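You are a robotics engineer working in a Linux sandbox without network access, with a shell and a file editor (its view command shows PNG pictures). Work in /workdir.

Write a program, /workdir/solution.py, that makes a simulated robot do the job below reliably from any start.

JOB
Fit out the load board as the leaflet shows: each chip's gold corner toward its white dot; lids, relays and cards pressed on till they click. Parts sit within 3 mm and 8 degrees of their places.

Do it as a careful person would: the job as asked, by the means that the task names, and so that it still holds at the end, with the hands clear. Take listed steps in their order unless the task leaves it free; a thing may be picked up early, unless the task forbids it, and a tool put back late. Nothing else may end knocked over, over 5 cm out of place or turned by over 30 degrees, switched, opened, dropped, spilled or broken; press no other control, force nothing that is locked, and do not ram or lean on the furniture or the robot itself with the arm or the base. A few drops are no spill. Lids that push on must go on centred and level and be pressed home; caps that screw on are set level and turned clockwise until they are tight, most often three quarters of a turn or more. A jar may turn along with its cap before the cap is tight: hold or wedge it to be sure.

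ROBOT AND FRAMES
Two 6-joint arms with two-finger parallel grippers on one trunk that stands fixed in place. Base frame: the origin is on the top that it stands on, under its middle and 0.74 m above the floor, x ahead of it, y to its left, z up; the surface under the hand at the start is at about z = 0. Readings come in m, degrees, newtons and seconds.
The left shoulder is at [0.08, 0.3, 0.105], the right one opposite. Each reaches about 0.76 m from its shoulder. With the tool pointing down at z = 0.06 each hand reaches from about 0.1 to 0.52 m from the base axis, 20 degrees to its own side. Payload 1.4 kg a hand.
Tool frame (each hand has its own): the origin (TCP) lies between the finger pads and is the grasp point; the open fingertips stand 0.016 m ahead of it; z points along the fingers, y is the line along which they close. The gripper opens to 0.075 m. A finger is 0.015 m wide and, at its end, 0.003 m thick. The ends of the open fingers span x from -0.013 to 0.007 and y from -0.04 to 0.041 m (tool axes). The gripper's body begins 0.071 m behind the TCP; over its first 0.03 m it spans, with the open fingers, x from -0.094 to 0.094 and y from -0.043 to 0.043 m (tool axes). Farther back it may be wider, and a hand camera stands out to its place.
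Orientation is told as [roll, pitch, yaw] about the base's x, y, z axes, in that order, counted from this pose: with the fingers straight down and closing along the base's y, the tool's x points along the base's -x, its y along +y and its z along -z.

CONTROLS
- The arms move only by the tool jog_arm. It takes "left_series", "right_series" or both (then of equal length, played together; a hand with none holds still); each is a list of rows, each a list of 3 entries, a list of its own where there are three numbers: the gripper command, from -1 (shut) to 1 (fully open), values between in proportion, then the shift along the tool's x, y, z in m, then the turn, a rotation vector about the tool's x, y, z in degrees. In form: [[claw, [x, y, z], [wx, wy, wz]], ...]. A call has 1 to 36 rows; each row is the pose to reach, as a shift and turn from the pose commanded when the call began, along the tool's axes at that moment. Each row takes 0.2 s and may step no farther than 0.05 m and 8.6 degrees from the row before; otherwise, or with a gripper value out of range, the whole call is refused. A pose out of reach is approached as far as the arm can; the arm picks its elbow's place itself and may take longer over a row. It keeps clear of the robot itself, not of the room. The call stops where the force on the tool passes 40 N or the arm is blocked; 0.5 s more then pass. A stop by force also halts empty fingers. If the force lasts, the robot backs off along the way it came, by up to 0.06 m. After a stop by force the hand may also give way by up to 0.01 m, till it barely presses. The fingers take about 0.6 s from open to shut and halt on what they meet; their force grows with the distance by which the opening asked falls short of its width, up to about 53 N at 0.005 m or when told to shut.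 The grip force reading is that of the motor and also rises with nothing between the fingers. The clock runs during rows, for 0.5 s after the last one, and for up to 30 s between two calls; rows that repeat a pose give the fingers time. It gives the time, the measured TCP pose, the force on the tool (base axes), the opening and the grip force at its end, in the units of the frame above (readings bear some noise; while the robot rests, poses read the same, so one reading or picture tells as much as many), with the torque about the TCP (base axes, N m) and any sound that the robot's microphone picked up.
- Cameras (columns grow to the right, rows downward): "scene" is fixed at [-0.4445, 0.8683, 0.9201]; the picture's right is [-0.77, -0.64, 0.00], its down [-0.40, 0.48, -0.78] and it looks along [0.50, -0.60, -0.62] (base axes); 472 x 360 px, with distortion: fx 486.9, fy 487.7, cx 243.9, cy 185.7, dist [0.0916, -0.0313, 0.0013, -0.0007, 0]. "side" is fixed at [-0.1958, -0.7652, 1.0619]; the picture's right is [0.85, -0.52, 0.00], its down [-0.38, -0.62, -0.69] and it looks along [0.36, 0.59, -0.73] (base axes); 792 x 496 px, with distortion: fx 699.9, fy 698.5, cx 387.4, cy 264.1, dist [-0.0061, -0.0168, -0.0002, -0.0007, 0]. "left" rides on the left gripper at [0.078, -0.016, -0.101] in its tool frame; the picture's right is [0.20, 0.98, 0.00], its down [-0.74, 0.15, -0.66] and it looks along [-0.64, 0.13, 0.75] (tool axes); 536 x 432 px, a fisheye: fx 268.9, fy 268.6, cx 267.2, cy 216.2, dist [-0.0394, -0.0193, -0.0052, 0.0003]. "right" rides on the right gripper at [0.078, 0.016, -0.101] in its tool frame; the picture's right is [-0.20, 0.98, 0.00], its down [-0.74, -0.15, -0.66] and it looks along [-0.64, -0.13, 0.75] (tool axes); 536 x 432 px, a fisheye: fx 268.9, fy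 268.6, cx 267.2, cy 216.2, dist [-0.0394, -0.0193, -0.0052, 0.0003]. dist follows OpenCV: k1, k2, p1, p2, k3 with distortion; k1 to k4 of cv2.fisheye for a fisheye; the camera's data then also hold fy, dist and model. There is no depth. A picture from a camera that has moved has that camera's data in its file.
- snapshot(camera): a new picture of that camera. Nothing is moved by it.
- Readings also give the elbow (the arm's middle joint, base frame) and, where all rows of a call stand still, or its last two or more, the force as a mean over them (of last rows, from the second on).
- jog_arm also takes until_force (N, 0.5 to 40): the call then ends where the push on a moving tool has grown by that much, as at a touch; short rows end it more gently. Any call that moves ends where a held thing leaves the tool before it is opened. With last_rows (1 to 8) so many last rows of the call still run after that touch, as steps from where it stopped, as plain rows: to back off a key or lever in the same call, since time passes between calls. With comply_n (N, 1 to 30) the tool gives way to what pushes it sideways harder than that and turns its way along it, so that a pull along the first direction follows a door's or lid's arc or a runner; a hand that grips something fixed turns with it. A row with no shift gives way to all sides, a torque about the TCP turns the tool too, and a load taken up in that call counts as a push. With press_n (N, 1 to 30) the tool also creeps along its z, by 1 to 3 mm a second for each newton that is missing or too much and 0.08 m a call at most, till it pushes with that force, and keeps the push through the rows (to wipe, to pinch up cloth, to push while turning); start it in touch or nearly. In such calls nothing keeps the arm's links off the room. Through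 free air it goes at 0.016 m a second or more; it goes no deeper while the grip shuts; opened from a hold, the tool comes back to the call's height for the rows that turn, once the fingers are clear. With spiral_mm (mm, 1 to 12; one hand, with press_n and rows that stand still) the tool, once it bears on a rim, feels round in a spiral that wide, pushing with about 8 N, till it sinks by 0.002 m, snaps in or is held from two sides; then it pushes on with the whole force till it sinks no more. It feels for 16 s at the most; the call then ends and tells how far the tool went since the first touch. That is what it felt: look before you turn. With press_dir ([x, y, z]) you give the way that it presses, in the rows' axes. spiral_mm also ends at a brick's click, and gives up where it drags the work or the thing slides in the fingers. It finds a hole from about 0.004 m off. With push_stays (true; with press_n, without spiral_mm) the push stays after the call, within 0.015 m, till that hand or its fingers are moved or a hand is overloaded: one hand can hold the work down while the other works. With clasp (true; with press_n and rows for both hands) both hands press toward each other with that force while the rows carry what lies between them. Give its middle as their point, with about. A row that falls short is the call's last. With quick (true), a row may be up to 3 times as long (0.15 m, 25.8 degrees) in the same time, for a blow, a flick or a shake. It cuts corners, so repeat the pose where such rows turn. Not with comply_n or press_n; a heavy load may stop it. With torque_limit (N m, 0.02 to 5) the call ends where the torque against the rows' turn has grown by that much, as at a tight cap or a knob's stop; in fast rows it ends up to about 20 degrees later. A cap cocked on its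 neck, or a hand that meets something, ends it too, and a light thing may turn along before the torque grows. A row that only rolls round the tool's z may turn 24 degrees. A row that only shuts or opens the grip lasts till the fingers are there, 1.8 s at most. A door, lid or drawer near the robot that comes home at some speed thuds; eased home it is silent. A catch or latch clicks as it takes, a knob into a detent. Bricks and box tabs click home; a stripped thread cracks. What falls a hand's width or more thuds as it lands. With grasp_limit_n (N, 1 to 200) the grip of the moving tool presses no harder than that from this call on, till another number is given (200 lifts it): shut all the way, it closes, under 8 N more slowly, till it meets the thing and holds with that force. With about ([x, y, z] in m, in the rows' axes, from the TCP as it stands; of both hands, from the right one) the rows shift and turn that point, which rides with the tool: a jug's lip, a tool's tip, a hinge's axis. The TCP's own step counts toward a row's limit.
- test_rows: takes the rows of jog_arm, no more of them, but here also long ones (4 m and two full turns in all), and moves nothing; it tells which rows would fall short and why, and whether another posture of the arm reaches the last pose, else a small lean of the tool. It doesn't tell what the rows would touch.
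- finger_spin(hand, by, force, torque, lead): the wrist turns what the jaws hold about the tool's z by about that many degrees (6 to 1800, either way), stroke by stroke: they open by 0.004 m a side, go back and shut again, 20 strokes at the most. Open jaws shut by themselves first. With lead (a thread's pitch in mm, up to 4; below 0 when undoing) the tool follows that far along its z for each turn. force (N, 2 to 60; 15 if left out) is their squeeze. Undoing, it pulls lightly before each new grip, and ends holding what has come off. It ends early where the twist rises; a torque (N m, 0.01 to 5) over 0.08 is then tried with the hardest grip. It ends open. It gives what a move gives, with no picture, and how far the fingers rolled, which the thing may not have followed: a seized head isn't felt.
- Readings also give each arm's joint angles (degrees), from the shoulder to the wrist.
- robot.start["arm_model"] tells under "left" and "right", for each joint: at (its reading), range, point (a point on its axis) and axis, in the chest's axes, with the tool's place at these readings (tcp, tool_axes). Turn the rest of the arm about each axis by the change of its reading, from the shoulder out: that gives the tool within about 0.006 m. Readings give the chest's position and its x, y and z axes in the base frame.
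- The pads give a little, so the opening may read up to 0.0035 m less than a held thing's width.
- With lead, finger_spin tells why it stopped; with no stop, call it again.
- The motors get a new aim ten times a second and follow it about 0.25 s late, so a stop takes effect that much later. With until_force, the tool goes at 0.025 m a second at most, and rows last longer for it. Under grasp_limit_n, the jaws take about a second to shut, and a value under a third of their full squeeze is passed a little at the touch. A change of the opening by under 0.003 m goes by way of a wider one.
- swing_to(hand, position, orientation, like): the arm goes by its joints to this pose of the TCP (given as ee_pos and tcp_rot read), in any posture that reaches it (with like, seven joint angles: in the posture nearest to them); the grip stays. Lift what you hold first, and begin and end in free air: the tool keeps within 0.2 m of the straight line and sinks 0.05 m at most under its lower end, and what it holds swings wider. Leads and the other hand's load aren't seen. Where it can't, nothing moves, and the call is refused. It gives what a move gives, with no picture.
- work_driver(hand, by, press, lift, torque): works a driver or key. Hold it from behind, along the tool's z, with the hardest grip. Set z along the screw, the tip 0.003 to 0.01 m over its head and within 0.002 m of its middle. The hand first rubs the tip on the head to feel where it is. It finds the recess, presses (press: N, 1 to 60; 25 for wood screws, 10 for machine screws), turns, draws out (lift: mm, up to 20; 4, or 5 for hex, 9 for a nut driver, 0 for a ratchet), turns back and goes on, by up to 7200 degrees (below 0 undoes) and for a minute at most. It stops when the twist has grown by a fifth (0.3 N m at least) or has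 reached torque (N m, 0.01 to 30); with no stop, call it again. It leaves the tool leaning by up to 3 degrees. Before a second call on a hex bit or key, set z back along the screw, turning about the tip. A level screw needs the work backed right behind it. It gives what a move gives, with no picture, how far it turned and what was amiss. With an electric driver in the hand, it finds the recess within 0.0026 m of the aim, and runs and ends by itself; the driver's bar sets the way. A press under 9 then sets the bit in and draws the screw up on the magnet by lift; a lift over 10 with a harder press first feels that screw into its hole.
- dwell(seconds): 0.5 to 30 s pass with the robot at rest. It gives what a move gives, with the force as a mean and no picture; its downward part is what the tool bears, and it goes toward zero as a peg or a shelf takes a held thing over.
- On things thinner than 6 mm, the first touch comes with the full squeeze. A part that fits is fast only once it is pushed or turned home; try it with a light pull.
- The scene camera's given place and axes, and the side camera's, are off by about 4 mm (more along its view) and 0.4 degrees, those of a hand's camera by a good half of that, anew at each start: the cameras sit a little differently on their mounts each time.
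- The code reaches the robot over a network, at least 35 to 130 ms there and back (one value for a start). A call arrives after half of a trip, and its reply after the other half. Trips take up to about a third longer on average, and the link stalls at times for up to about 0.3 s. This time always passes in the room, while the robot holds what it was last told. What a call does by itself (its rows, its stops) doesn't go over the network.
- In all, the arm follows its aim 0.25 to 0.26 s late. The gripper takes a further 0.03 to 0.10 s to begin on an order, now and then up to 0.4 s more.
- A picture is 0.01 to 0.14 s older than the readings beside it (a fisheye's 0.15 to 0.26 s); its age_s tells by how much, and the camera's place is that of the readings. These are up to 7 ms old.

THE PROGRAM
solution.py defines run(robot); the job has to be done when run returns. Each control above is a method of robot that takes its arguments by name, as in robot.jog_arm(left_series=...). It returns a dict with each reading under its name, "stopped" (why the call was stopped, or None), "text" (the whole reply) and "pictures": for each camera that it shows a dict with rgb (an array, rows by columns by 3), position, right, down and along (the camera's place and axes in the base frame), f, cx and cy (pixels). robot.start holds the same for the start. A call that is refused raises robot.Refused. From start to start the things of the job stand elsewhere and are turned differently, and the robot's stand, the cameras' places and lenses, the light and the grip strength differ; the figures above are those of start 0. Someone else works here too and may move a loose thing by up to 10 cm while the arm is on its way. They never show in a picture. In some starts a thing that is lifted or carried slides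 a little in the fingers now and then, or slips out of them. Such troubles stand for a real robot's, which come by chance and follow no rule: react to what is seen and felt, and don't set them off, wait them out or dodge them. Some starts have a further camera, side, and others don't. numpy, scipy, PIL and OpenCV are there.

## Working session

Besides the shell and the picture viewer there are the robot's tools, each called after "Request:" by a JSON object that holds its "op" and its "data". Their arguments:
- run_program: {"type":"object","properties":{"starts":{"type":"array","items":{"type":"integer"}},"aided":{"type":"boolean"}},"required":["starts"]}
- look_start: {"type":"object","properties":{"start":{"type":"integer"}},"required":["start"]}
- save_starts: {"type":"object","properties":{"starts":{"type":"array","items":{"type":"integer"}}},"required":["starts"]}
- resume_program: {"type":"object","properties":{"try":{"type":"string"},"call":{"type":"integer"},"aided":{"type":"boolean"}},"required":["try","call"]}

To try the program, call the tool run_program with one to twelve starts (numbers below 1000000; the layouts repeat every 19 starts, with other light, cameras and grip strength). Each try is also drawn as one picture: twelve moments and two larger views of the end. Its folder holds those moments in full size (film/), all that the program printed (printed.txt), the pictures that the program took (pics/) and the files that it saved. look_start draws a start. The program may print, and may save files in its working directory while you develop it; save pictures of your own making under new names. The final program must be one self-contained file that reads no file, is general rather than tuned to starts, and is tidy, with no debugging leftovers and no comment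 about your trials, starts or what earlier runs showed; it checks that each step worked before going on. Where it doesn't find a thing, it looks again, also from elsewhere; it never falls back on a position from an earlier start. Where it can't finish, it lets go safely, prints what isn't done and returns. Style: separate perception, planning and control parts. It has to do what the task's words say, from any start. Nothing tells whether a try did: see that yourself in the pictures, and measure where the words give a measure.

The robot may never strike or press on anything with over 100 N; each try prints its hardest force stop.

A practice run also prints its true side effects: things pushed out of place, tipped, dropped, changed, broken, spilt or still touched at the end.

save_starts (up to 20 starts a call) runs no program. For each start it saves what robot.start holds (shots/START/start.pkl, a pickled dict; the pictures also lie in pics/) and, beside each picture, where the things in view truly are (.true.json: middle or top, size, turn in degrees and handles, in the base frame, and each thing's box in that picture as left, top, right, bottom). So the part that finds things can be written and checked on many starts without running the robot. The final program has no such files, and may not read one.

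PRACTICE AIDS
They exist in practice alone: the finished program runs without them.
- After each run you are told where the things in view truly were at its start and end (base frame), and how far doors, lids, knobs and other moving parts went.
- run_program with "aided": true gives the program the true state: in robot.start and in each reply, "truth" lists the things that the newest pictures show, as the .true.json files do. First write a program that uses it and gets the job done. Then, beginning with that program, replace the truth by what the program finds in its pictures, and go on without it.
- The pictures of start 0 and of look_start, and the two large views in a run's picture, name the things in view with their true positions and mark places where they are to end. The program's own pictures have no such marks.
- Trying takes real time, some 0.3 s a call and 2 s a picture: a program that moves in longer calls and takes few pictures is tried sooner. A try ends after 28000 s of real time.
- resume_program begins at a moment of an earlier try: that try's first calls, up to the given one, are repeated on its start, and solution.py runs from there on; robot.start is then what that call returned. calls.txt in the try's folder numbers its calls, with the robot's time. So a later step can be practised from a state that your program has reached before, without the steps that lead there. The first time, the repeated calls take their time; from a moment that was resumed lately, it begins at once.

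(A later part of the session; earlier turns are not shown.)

View /workdir/v/sv.png

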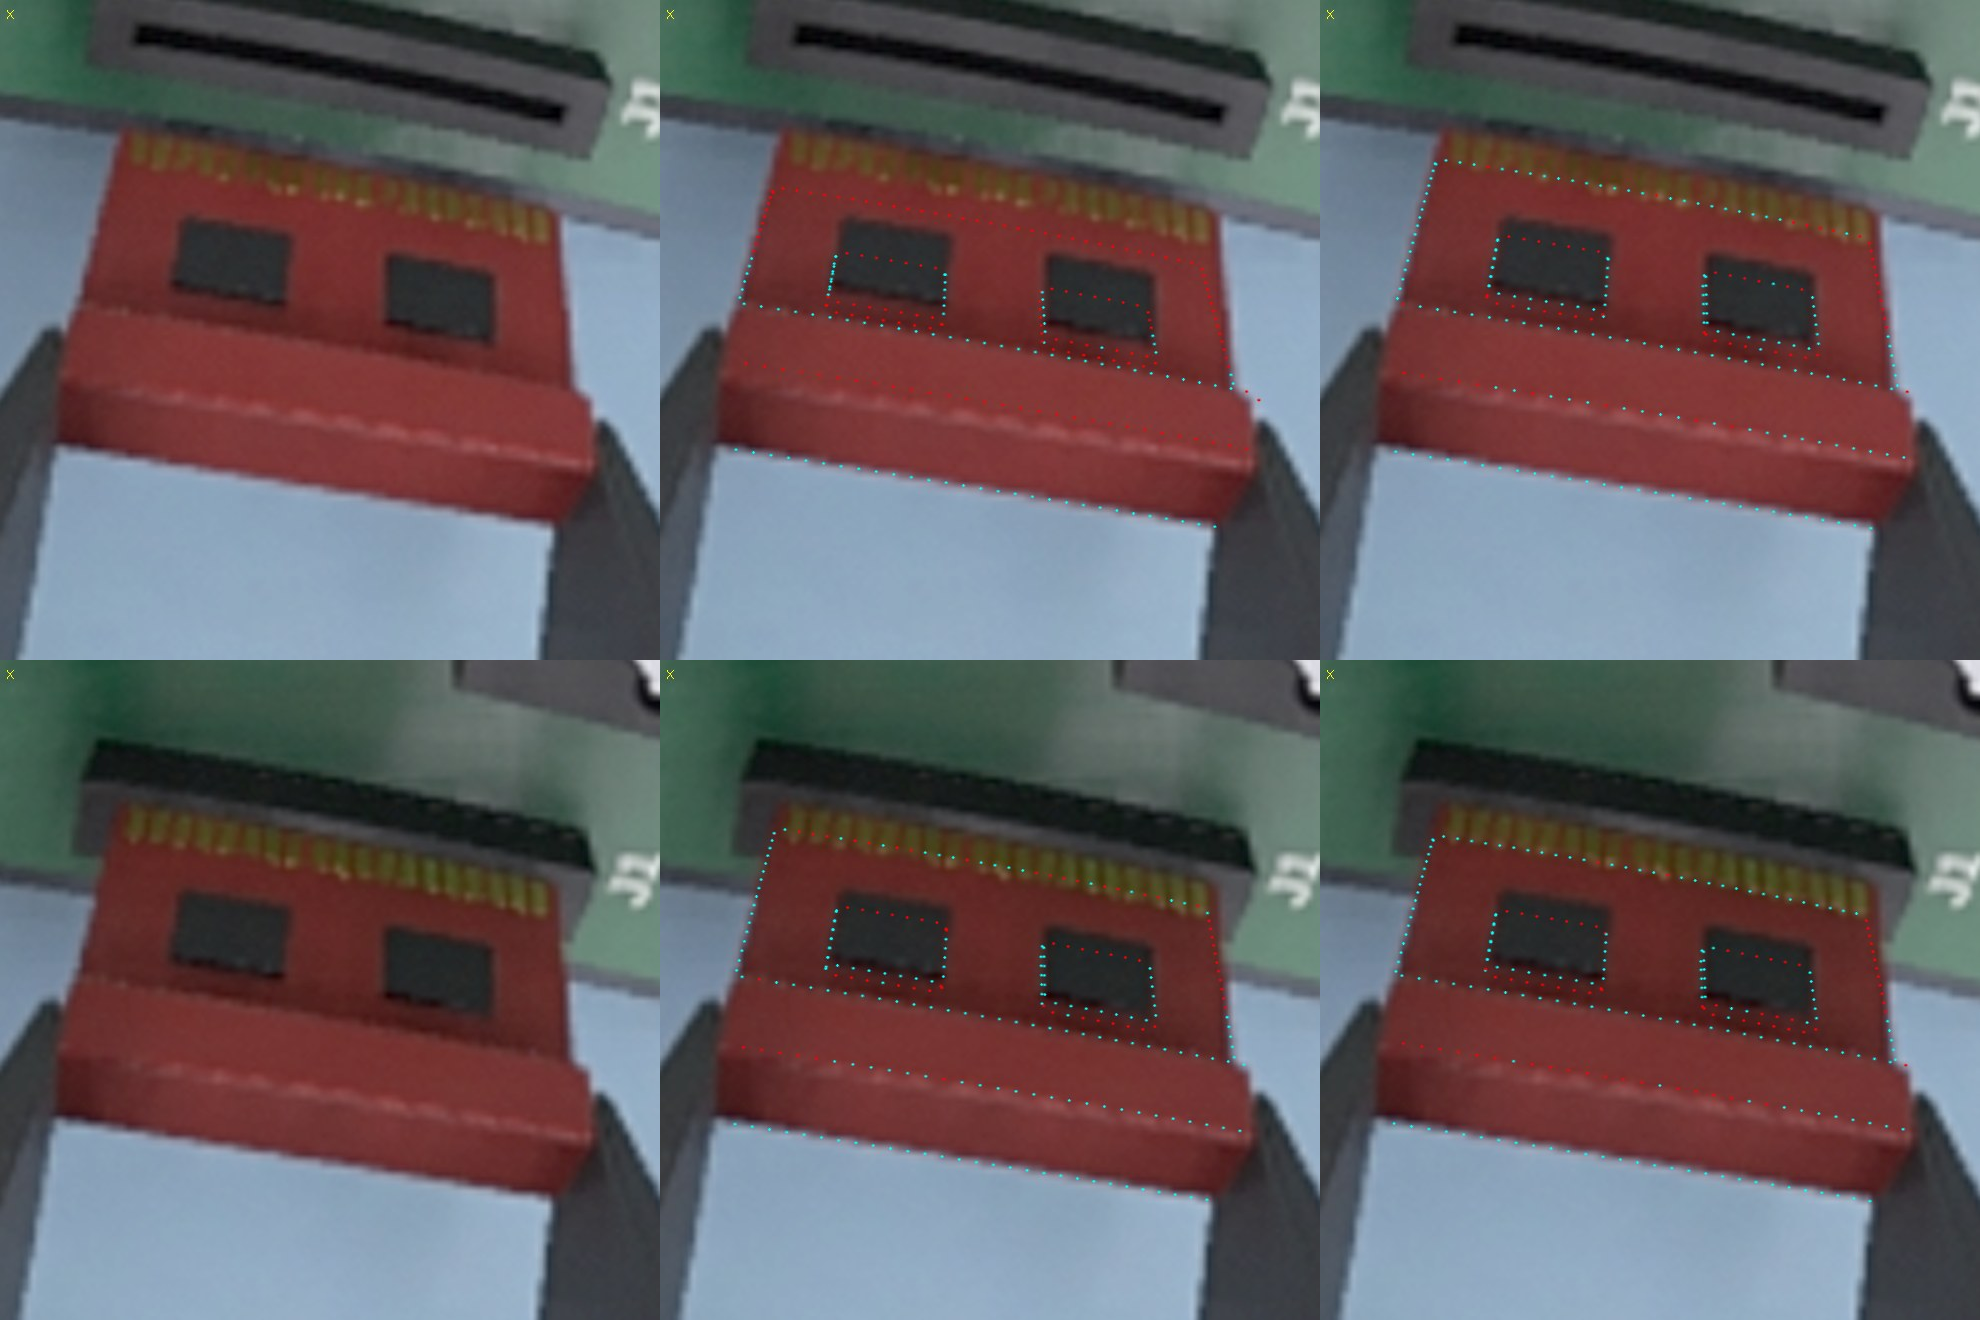

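```bash
cd /workdir; ls; wc -l src/*.py; cat src/g_finder.py
```

```text
ck
dev
pics
runs
shots
solution.py
src
start0
v
   209 src/a_geometry.py
    74 src/b_robot.py
   213 src/c_kit.py
   169 src/d_view.py
   132 src/e_calibration.py
   103 src/f_search.py
   322 src/g_finder.py
   128 src/h_terrain.py
   147 src/i_motion.py
   298 src/j_grasps.py
   103 src/j_touches.py
   162 src/k_arm.py
   263 src/l_survey.py
   357 src/m_handling.py
   150 src/n_job.py
  2830 total
from f_search import *


# ======================================================================================================================
# Perception: finding the board, the tray and the parts
# ======================================================================================================================

MAP_STEP = 4
MAP_CELLS = lattice(np.arange(-80, 760, MAP_STEP), np.arange(-800, 1000, MAP_STEP), [0]).reshape(210, 450, 3)
SIGHT = 560.0
GOOD_MATCH, FAIR_MATCH, POOR_MATCH = 1.75, 1.5, 1.25

BOARD_HOPS = [from_twist(sign * step * TWIST_UNITS) for step in np.diag([4, 4, 7, 2.5, 4, 1.8]) for sign in (-1, 1)]

Match = namedtuple("Match", "quality pose")
NO_MATCH = Match(0.0, None)


def fit_fingers(views, mount):
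    """Fits the open fingers in several pictures of one hand, with the tool at the origin."""
    fixed = [copy.copy(view) for view in views]
    for view in fixed:
        view.locate(np.eye(4), mount)
        view.zones &= 1
    return refine(fixed, FINGERS, np.eye(4), Prior(np.eye(4), mount, (3, 3, 4, 0.2, 0.2, 0.2)),
                  reaches=(14, 9, 6, 4, 2.5, 2))


def colour_map(views, colour, height):
    """How much the table's cells show a colour at a height, over all pictures."""
    total, weights = np.zeros(MAP_CELLS.shape[:2]), np.zeros(MAP_CELLS.shape[:2])
    for view in views:
        distances = norm(MAP_CELLS - view.eye)
        near = distances < SIGHT
        pixels = view.project(MAP_CELLS[near] + (0, 0, height))
        weight = (view.zone_at(pixels) == 0) * (SIGHT / distances[near]) ** 2
        total[near] += weight * likeness(view, colour, lookup(view.rgb, pixels))
        weights[near] += weight
    return total / np.maximum(weights, 1)


def blob_spots(colours, size_x, size_y, count, allowed=True):
    """The spots where a patch of about this size stands out most from what is round it."""
    inner, outer = (tuple(int(factor * size / MAP_STEP) | 1 for size in (size_y, size_x)) for factor in (1, 2))
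    response = cv2.GaussianBlur(cv2.blur(colours, inner) - 0.8 * cv2.blur(colours, outer), (0, 0), 1) * allowed
    peaks = np.argwhere((response == cv2.dilate(response, np.ones(inner[::-1], np.uint8))) & (response > 0.1))
    peaks = peaks[np.argsort(-response[tuple(peaks.T)])[:count]]
    return MAP_CELLS[tuple(peaks.T)]


def best_views(views, point, radius, count):
    """The pictures that show most of a spot from nearest by."""
    spots = point + flat_offsets(radius, radius / 2)
    ranked = sorted(((view.shows(spots).mean() ** 2 / norm(point - view.eye) ** 2, index)
                     for index, view in enumerate(views)), reverse=True)
    return [views[index] for worth, index in ranked[:count] if worth > max(0.15 * ranked[0][0], 0.25 / SIGHT ** 2)]


def board_outline(grow):
    corners = np.array([(-1, -1), (1, -1), (1, 1), (-1, 1), (-1, -1)]) * (BOARD_SIZE / 2 + grow)
    return np.vstack([np.linspace((*start, 0), (*end, 0), 14, endpoint=False) for start, end in zip(corners, corners[1:])])


def spot_board(view, guess, covariance):
    """Draws twists of the board from a covariance, and narrows them down to one that lays it on the picture's green."""
    green, generator = likeness(view, "green", view.rgb), np.random.default_rng(0)
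    stiffness, mean = np.linalg.inv(covariance), np.zeros(6)
    covariance = 2 * covariance
    for margin in (18, 15, 12, 9, 7, 5, 4, 3, 3):
        twists = generator.multivariate_normal(mean, covariance, 700)
        points = np.stack([board_outline(-margin), board_outline(margin)])
        turned = np.einsum("nij,skj->snki", Rotation.from_rotvec(twists[:, 3:]).as_matrix(), points)
        pixels = view.project(apply(guess, turned + twists[:, None, :3]))
        blurred = cv2.GaussianBlur(green, (0, 0), 0.5 * margin / view.pixel_size(guess[:3, 3]))
        within, without = lookup(blurred, pixels)
        scores = np.where((view.zone_at(pixels) == 0).all(0), within - without, 0.3).mean(1)
        best = twists[np.argsort(0.002 * np.sum(twists @ stiffness * twists, 1) - scores)[:35]]
        mean, covariance = best.mean(0), 1.5 * np.cov(best.T) + 0.05 * covariance
    return guess @ from_twist(mean)


def sight_board(view, guess, covariance, others=()):
    """Fits the board in one picture, in which it appears off by a twist of that covariance; None unless it fits well."""
    prior = Prior(guess, guess, 3 + 3 * np.sqrt(np.diag(covariance)) / TWIST_UNITS)

    def fitted(place):
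        return refine([view], BOARD, place, prior, others, reaches=(5, 3.5, 2.5, 2))

    def best(*fits):
        return max(fits, key=lambda fit: fit.support)

    fit = fitted(guess)
    if fit.support < 0.84:
        fit = best(fit, fitted(spot_board(view, guess, covariance)))
    for hop in BOARD_HOPS * 2:
        if fit.support < 0.84:
            fit = best(fit, fitted(fit.pose @ hop))
    return fit if fit.support > 0.72 and fit.count > 120 else None


def judge(views, shape, colour, place, spread, others=(), held=False):
    """Refines a rough pose, which may be off by about the spread in the world's axes, and rates the result."""
    prior = Prior(place, pose(position=apply(place, shape.middle())), spread)
    return rate(views, shape, colour, refine(views, shape, place, prior, others, held), others, held)


def rate(views, shape, colour, fit, others=(), held=False):
    score = search(views, shape, colour, [fit.pose], np.zeros((1, 3)), others, held)[0][0]
    return Match((score + fit.support) * min(1, fit.count / 40), fit.pose)


def better(*matches):
    return max(matches, key=lambda match: match.quality, default=NO_MATCH)


def find_tray(views, board):
    """The tray lies near the board; its pockets tell its front from its back."""
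    near_board = norm(MAP_CELLS - board[:3, 3]) < 420
    best = NO_MATCH
    for spot in blob_spots(colour_map(views, "grey", TRAY_TOP), 170, 150, 3, near_board):
        seen_in = best_views(views, spot, 80, 3)
        if seen_in:
            places = [pose(position=spot) @ turn_z(heading) for heading in range(-45, 46, 3)]
            rough = search(seen_in, TRAY, "grey", places, flat_offsets(36, 3), blur=2.0)[0][1]
            best = better(best, *[judge(seen_in, TRAY, "grey", rough @ turn_z(heading), (5, 5, 1, 0.4, 0.4, 3))
                                  for heading in (0, 180)])
    return best


def lying_poses(kind, lies, spot, floor):
    """The poses in which a part may lie at a spot, coarsely."""
    for lie in lies:
        upright = abs(lie[2, 2]) > 0.99
        headings = [0] if upright and kind.symmetry == ROUND else range(0, 360 // kind.symmetry if upright else 360, 12)
        for heading in headings:
            yield resting(kind, turn_z(heading) @ lie, spot[0], spot[1], floor)


def nearby_poses(kind, place, turns, leans=(0,), rises=(0,)):
    middle = apply(place, kind.shape.middle())
    return [shift(z=rise) @ turned_about(place, middle, turn_z(turn) @ turn_x(roll) @ turn_y(lean))
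            for turn, roll, lean, rise in lattice(turns, leans, leans, rises)]


def track(kind, views, place, reach, others=()):
    """Finds a part again near where it was."""
    turns = (0,) if kind.symmetry == ROUND else (-8, -4, 0, 4, 8)
    rough = search(views, kind.shape, kind.colour, nearby_poses(kind, place, turns), flat_offsets(reach, reach / 6), others)
    flat = max(abs(place[2, :3] @ lie[2, :3]) for lie in kind.lies) > cos(2.5)
    spread = (4, 4, 1, 0.7, 0.7, 4) if flat else (4, 4, 2, 4, 4, 4)
    return judge(views, kind.shape, kind.colour, rough[0][1], spread, others)


def find_at(kind, views, spot, floor, others=(), thorough=False):
    """The likeliest pose of a part near a spot; a thorough search also tries the rarer ways to lie."""
    views = best_views(views, spot + (0, 0, floor + 10), kind.shape.radius(), 3)
    if not views:
        return NO_MATCH
    lies = kind.lies if thorough else kind.lies[:3 if "relay" in kind.name else 1]
    rough = search(views, kind.shape, kind.colour, list(lying_poses(kind, lies, spot, floor)), flat_offsets(14, 2),
                   others, blur=1.8, keep=5 if thorough else 3)
    return better(*[track(kind, views, place, 3, others) for score, place in rough if score > max(0.4, 0.8 * rough[0][0])])


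def find_leaning(kind, views, match, others=()):
    """Tries whether a part that fits badly when flat is propped up on something."""
    views = best_views(views, apply(match.pose, kind.shape.middle()), kind.shape.radius(), 3)
    for lean, rises, reach in ((16, (3, 9), 12), (6, (-2, 2), 5)):
        if views and match.quality < GOOD_MATCH + 0.4:
            places = nearby_poses(kind, match.pose, (-lean * 0.7, 0, lean * 0.7), (-lean, 0, lean), rises)
            rough = search(views, kind.shape, kind.colour, places, flat_offsets(reach, reach / 5), others,
                           blur=1.3 + lean / 20, keep=5)
            best = better(*[judge(views, kind.shape, kind.colour, place, (5, 5, 4, 8, 8, 8), others) for _, place in rough])
            match = best if best.quality > match.quality + 0.05 else match
    return match


def gold_corner_turned(views, place):
    """A chip's pose, turned by the quarter turns that put its gold corner where the pictures show it."""
    patch = lattice((-11, -9, -7), (7, 9, 11), [5])
    options = [place @ turn_z(turn) for turn in (0, 90, 180, 270)]
    return max(options, key=lambda option: sum(
        np.mean(likeness(view, "gold", lookup(view.rgb, view.project(apply(option, patch)))) * view.shows(apply(option, patch)))
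        for view in views))


def look_closely(kind, view, place, others):
    """A part's pose in a picture taken from close by, given roughly where it lies."""
    match = track(kind, [view], place, 12, others)
    if kind is CHIP:
        match = match._replace(pose=gold_corner_turned([view], match.pose))
    match = judge([view], kind.shape, kind.colour, match.pose, (3, 3, 2.5, 1.2, 1.2, 3), others)
    if match.quality < GOOD_MATCH:
        floor = max(0.0, apply(place, kind.shape.vertices())[:, 2].min())
        spot = apply(place, kind.shape.middle()) * (1, 1, 0)
        for other in [find_at(kind, [view], spot, height, others, True) for height in {0.0, floor * (floor > 6)}]:
            match = other if other.quality > match.quality + 0.1 else match
    return find_leaning(kind, [view], match, others) if 0.8 < match.quality < GOOD_MATCH else match


def locate_board(view, place, others):
    """The board's pose in a picture taken from close by, or None."""
    prior = Prior(place, place, (4, 4, 4, 1.5, 1.5, 1.5))
    fit = refine([view], BOARD, place, prior, others, reaches=(7, 4, 2.5, 2))
    for hop in BOARD_HOPS:
        if fit.support < 0.75:
            fit = max(fit, refine([view], BOARD, place @ hop, prior, others, reaches=(7, 4, 2.5, 2)),
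                      key=lambda fit: fit.support)
    log('  board fit', fit.support, fit.count)  #D
    return fit.pose if fit.support > 0.6 and fit.count > 80 else None


def in_place(kind, place, seat):
    """Whether a part's pose is that of a seat."""
    tilt = np.degrees(np.arccos(np.clip(place[2, :3] @ seat[2, :3], -1, 1)))
    turn = tilt if kind.symmetry == ROUND else min(angle_between(place, seat @ twin) for twin in twins(kind))
    return norm(place[:3, 3] - seat[:3, 3]) < 2.5 and turn < 6


def sits_in_seat(step, view, board, seated):
    """Whether a picture shows a part in its seat, the right way round; seated holds the steps done before."""
    kind = step.kind

    def things(place, steps):
        return [(other.kind.shape, place @ other.seat) for other in steps]

    seen = locate_board(view, board, things(board, seated + [step]))
    board = board if seen is None else seen
    seat, others = board @ step.seat, [(BOARD, board)] + things(board, seated)
    match = judge([view], kind.shape, kind.colour, seat, (2, 2, 2.5, 2.5, 2.5, 3), others)
    place = gold_corner_turned([view], match.pose) if kind is CHIP else match.pose
    log(' SEAT', step.name, match.quality, tw(invert(seat) @ place))  #D
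    show('done ' + kind.name, view, (kind.shape, match.pose, others, False))  #D
    return match.quality > GOOD_MATCH and in_place(kind, place, seat)


def locate_held(kind, view, place, others, guesses=()):
    """Fits a part in the fingers: where it was, unless it fits clearly better slid or swung, or near one of the guesses."""
    pads = view.tool @ pose(position=PAD_MIDDLE)

    def fitted(guess):
        fit = refine([view], kind.shape, guess, Prior(guess, pads, (1.5, 0.3, 1.5, 0.4, 0.7, 0.4)), others, held=True)
        return rate([view], kind.shape, kind.colour, fit, others, held=True)

    def searched(places, reach, count):
        slides = lattice(np.arange(-reach, reach + 0.1), [0], np.arange(-0.6 * reach, reach + 1.1)) @ pads[:3, :3].T
        return [fitted(guess) for _, guess in search([view], kind.shape, kind.colour, places, slides, others, True, keep=count)]

    def surprise(before, after):
        slide = apply(after @ invert(before), pads[:3, 3]) - pads[:3, 3]
        return 0.12 + 0.03 * norm(slide[:2]) + 0.01 * abs(slide[2]) + 0.015 * angle_between(before, after)

    match = better(fitted(place), *(searched(guesses, 4, len(guesses)) if guesses else []))
    if match.quality < GOOD_MATCH + 0.3:
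        moved = searched([pads @ turn_y(tilt) @ invert(pads) @ match.pose for tilt in range(-24, 25, 3)], 9, 7)
        moved += [fitted(shift(z=-drop) @ match.pose) for drop in (2, 4, 7)]
        match = max(match, *moved, key=lambda other: other.quality - (other is not match) * surprise(match.pose, other.pose))
    return match


def find_again(kind, views, place, others):
    """Looks for a part about where it was last, though perhaps askew."""
    views = best_views(views, apply(place, kind.shape.middle()), kind.shape.radius(), 3)
    if not views:
        return NO_MATCH
    match = find_leaning(kind, views, track(kind, views, place, 6, others), others)
    return match._replace(pose=gold_corner_turned(views, match.pose)) if kind is CHIP else match


def find_on_tray(kind, views, tray, others=()):
    """Looks for parts in their own places on the tray."""
    matches = []
    for home in kind.homes:
        seen_in = best_views(views, apply(tray @ home, kind.shape.middle()), kind.shape.radius(), 3)
        if seen_in:
            places = [tray @ shift(z=rise) @ home for rise in ((0,) if kind is CHIP else (-2, 0, 2))]
            score, place = search(seen_in, kind.shape, kind.colour, places, flat_offsets(3, 1), others)[0]
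            if score > 0.35:
                matches.append(judge(seen_in, kind.shape, kind.colour, place, (2, 2, 1.5, 1.5, 1.5, 3), others))
    return matches


def inside(shape, place, points, margin=0.0):
    """Which points lie over or under the shape."""
    local = apply(invert(place), points)[..., :2]
    return (abs(local - shape.middle()[:2]) < np.ptp(shape.vertices(), axis=0)[:2] / 2 + margin).all(-1)


def distinct(kind, matches, others):
    """The matches from the best on, without those where a better one or a known part of that build is."""
    chosen, taken = [], [apply(place, shape.middle()) for shape, place in others if shape is kind.shape]
    for match in sorted(matches, key=lambda match: -match.quality):
        if match.pose is not None:
            middle = apply(match.pose, kind.shape.middle())
            if all(norm(middle - other) > 0.75 * kind.shape.radius() for other in taken):
                chosen.append(match)
                taken.append(middle)
    return chosen


def find_parts(kind, views, board, tray, area, count, others=(), thorough=False, last_place=None):
    """The best matches for loose parts of a kind in an area, at most count of them and none where a known one is."""
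    matches = find_on_tray(kind, views, tray, others) if tray is not None else []
    matches += [find_again(kind, views, last_place, others)] if last_place is not None else []
    fixtures = [(BOARD, board, BOARD_TOP)] + [(TRAY, tray, TRAY_TOP)] * (tray is not None)
    height = apply(resting(kind, kind.lies[0], 0, 0), kind.shape.vertices())[:, 2].max() * 0.8
    size, colour = 1.15 * kind.shape.radius(), kind.colour.split(" or ")[0]
    on_table = ~np.any([inside(shape, place, MAP_CELLS, -4) for shape, place, _ in fixtures], 0)
    spots = [(spot, 0.0) for spot in blob_spots(colour_map(views, colour, height) * on_table, size, size,
                                                count + (14 if thorough else 6), area)]
    for shape, place, top in fixtures * thorough:
        spots += [(spot, top) for spot in blob_spots(colour_map(views, colour, top + height), size, size, 5,
                                                     inside(shape, place, MAP_CELLS))]
    for spot, floor in spots:
        if sum(match.quality > GOOD_MATCH for match in distinct(kind, matches, others)) >= count:
            break
        match = find_at(kind, views, spot, floor, others, thorough)
        propped = any(inside(shape, place, spot, kind.shape.radius()) for shape, place, _ in fixtures)
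        if match.quality > 0.8 and propped and (thorough or "card" in kind.name):
            match = find_leaning(kind, views, match, others)
        matches.append(match)
    return distinct(kind, matches, others)[:count]
```

```bash
cd /workdir; cat src/f_search.py; cat dev/h3.py; cat dev/h2.py
```

```text
from e_calibration import *


# ======================================================================================================================
# Perception: colours, and the search for a shape of a given colour
# ======================================================================================================================

TABLE_RGB = np.array([100.0, 126.0, 155.0])

# Ranges of log(B / R), log(G * G / (R * B)) and brightness, in a picture balanced so that the table shows as above.
COLOURS = {
    "table": ((0.31, 0.66), (-0.14, 0.20), (0.42, 1.6)),
    "green": ((-0.10, 0.95), (0.22, 3.0), (0.2, 1.6)),
    "tan": ((-0.64, -0.06), (-0.18, 0.38), (0.5, 2.0)),
    "blue": ((0.70, 3.0), (-0.55, 0.12), (0.3, 2.0)),
    "black": ((-0.25, 0.38), (-0.35, 0.22), (-1.0, 0.55)),
    "white": ((-0.18, 0.27), (-0.22, 0.14), (0.5, 3.0)),
    "grey": ((0.02, 0.31), (-0.22, 0.10), (0.42, 1.3)),
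    "orange": ((-3.0, -0.62), (-0.48, 0.42), (0.3, 3.0)),
    "yellow": ((-3.0, -0.45), (0.42, 3.0), (0.4, 3.0)),
    "gold": ((-3.0, -0.35), (-0.55, 3.0), (0.5, 3.0)),
    "red": ((-3.0, -0.25), (-3.0, -0.50), (0.3, 3.0)),
}
COLOUR_SOFTNESS = (0.10, 0.12, 0.12)


def table_colour(view):
    """The colour that the table has in this picture, or None if too little of it shows."""
    spots = lattice(np.arange(-450, 451, 15), np.arange(-450, 451, 15), [0]) + (*view.eye[:2], 0)
    colours = lookup(view.rgb, view.project(spots[view.shows(spots)])) + 4.0
    blueness = np.log(colours[:, 2] / colours[:, 0])
    bluish = (blueness > 0.22) & (blueness < 0.8) & (colours[:, 2] > 1.05 * colours[:, 1]) & (colours[:, 2] > 70)
    return np.median(colours[bluish], 0) if bluish.sum() > 60 else None


def likeness(view, colour, rgb):
    """How well pixels of the view go with a named colour, from 0 to 1."""
    balanced = (rgb + np.float32(4)) * (TABLE_RGB / view.table_colour).astype(np.float32)
    red, green, blue = np.moveaxis(np.log(balanced), -1, 0)
    measures = (blue - red, 2 * green - red - blue, balanced.max(-1) / np.float32(TABLE_RGB.max()))
    return np.max([np.prod([np.clip(np.minimum(measure - low, high - measure) / softness + 0.5, 0, 1)
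                            for measure, (low, high), softness in zip(measures, COLOURS[name], COLOUR_SOFTNESS)], 0)
                   for name in colour.split(" or ")], 0)


def evidence(view, colour, middle, radius, blur):
    """Colour likeness and gradient tensor in a window round a point, and the window's corner."""
    half = int(1.15 * radius / view.pixel_size(middle)) + 10
    corner = np.clip(view.project(middle).astype(int) - half, 0, np.array(view.rgb.shape[1::-1]) - 8)
    window = view.rgb[corner[1]:corner[1] + 2 * half, corner[0]:corner[0] + 2 * half]
    smooth = cv2.GaussianBlur(window.astype(np.float32), (0, 0), 0.6 * blur)
    across, down = cv2.Sobel(smooth, -1, 1, 0) / 8, cv2.Sobel(smooth, -1, 0, 1) / 8
    tensor = np.dstack([(across * across).mean(2), (across * down).mean(2), (down * down).mean(2)])
    return cv2.GaussianBlur(likeness(view, colour, smooth), (0, 0), 0.5 * blur), tensor, corner


def match_scores(view, shape, colour, places, offsets, others=(), held=False, blur=1.3):
    """How well the shape fits the picture at each place, moved by each offset, and how much of it is in sight."""
    middle = apply(places[0], shape.middle())
    moves = (view.project(middle + offsets) - view.project(middle))[:, None]
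    like, tensor, corner = evidence(view, colour, middle, shape.radius() + norm(offsets).max() + 6, blur)
    scores, counts = np.zeros((len(places), len(offsets))), np.zeros(len(places))
    for index, place in enumerate(places):
        points, tangents, _ = visible_edges(view, shape, place, others, held)
        if len(points) < 12:
            continue
        points, tangents = points[::1 + len(points) // 130], tangents[::1 + len(points) // 130]
        eye = apply(invert(place), view.eye)
        aside = unit(np.cross(tangents, points - eye)) * 1.4 * blur * view.pixel_size(middle)
        ahead, behind = (shape.blocks(eye, points + side * aside, np.inf, 0.0) for side in (1, -1))
        outline = ahead != behind
        if outline.sum() < 6:
            continue
        inward = (aside * np.where(ahead, 1, -1)[:, None])[outline]
        inside, outside = (lookup(like, view.project(apply(place, points[outline] + side * inward)) - corner + moves)
                           for side in (1, -1))
        pixels, normals = image_normals(view, place, points, tangents)
        xx, xy, yy = np.moveaxis(lookup(tensor, pixels - corner + moves), -1, 0)
        across = np.maximum(0, xx * normals[:, 0] ** 2 + 2 * xy * normals.prod(1) + yy * normals[:, 1] ** 2)
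        across, along = np.sqrt(across), np.sqrt(np.maximum(0, xx + yy - across))
        sharpness = (np.maximum(0, across - along) / (across + 2)).mean(1)
        scores[index] = inside.mean(1) - 0.7 * outside.mean(1) + sharpness
        counts[index] = len(points)
    return scores, counts


def search(views, shape, colour, places, offsets, others=(), held=False, blur=1.3, keep=1):
    """The best few of the places, each moved by its best offset, as pairs of score and pose."""
    scores, counts = zip(*[match_scores(view, shape, colour, places, offsets, others, held, blur) for view in views])
    shares = np.minimum(np.array(counts), 40)[..., None]
    scores = (np.array(scores) * shares).sum(0) / np.maximum(shares.sum(0), 20)
    return [(scores[index].max(), pose(position=offsets[scores[index].argmax()]) @ places[index])
            for index in np.argsort(-scores.max(1))[:keep]]


def flat_offsets(reach, step):
    offsets = lattice(np.arange(-reach, reach + 0.01, step), np.arange(-reach, reach + 0.01, step), [0])
    return offsets[norm(offsets) <= 1.1 * reach]


def turned_about(place, point, turn):
    """The pose turned, in the world's axes, about a point."""
    return pose(position=point) @ turn @ pose(position=-np.asarray(point)) @ place
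from harness import *
import viz
os.chdir('/tmp')
run=sys.argv[1];ims=[]
for n in map(int,sys.argv[2].split(',')):
    kind,view,held=load(f'/workdir/ck/keep/{run}_{n:04d}_held.pkl')
    pads=view.tool@pose(position=PAD_MIDDLE);d=lambda P,Q:tw(invert(pads)@P@invert(Q)@pads)
    slides=lattice(np.arange(-5,5.1),[0],np.arange(-5,5.1))@pads[:3,:3].T
    R=[]
    for t in range(-20,21,2):
        sc,g=search([view],kind.shape,kind.colour,[pads@turn_y(t)@invert(pads)@held],slides,(),True)[0]
        f=refine([view],kind.shape,g,Prior(g,pads,(1.5,.3,1.5,.4,float(sys.argv[3]),.4)),held=True);m=rate([view],kind.shape,kind.colour,f,(),True)
        R.append((m.quality,f.pose));print(n,t,'sc %.2f q %.2f s %.2f n %d'%(sc,m.quality,f.support,f.count),d(f.pose,held).round(1),'tilt %.1f'%np.degrees(np.arccos(f.pose[2,2])))
    for P in (None,held,max(R,key=lambda r:r[0])[1]):
        show.n=0;show('x',view,*([(kind.shape,P,(),True)] if P is not None else []),z=5,box=660,at=apply(held,(0,0,25)));ims.append(cv2.imread('s001_x.jpg'))
viz.sheet(ims,3,'sv')
from harness import *
C=load('/workdir/ck/heldcases.pkl')
SP=(1.5,0.3,1.5,0.4,0.6,0.4)
for run,n,kind,view,held,others in sorted(C,key=lambda c:c[2].name):
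    pads=view.tool@pose(position=PAD_MIDDLE)
    def fitted(g):
        f=refine([view],kind.shape,g,Prior(g,pads,SP),others,held=True);return rate([view],kind.shape,kind.colour,f,others,True),f
    m,f=fitted(held);d=lambda P,Q:tw(invert(pads)@P@invert(Q)@pads)
    slides=lattice(np.arange(-9,9.1),[0],np.arange(-5.4,10.1))@pads[:3,:3].T
    t0=time.time();R=search([view],kind.shape,kind.colour,[pads@turn_y(t)@invert(pads)@held for t in range(-24,25,3)],slides,others,True,keep=17)
    A=[fitted(g) for _,g in R];t1=time.time()-t0
    near=[a for a in A if norm(d(a[0].pose,m.pose)[[0,2]])<1.2 and abs(d(a[0].pose,m.pose)[4])<2.5];far=[a for a in A if not any(a is b for b in near)]
    b=max(far,key=lambda a:a[0].quality)
    print(run[9:],n,kind.name[:9],'q %.2f s %.2f n %d'%(m.quality,f.support,f.count),d(m.pose,held)[[0,2,4]].round(1),'near %.2f'%max([a[0].quality for a in near],default=0),'far %+.2f s %.2f n %d'%(b[0].quality-m.quality,b[1].support,b[1].count),d(b[0].pose,m.pose)[[0,2,4]].round(1))
print(t1)
```

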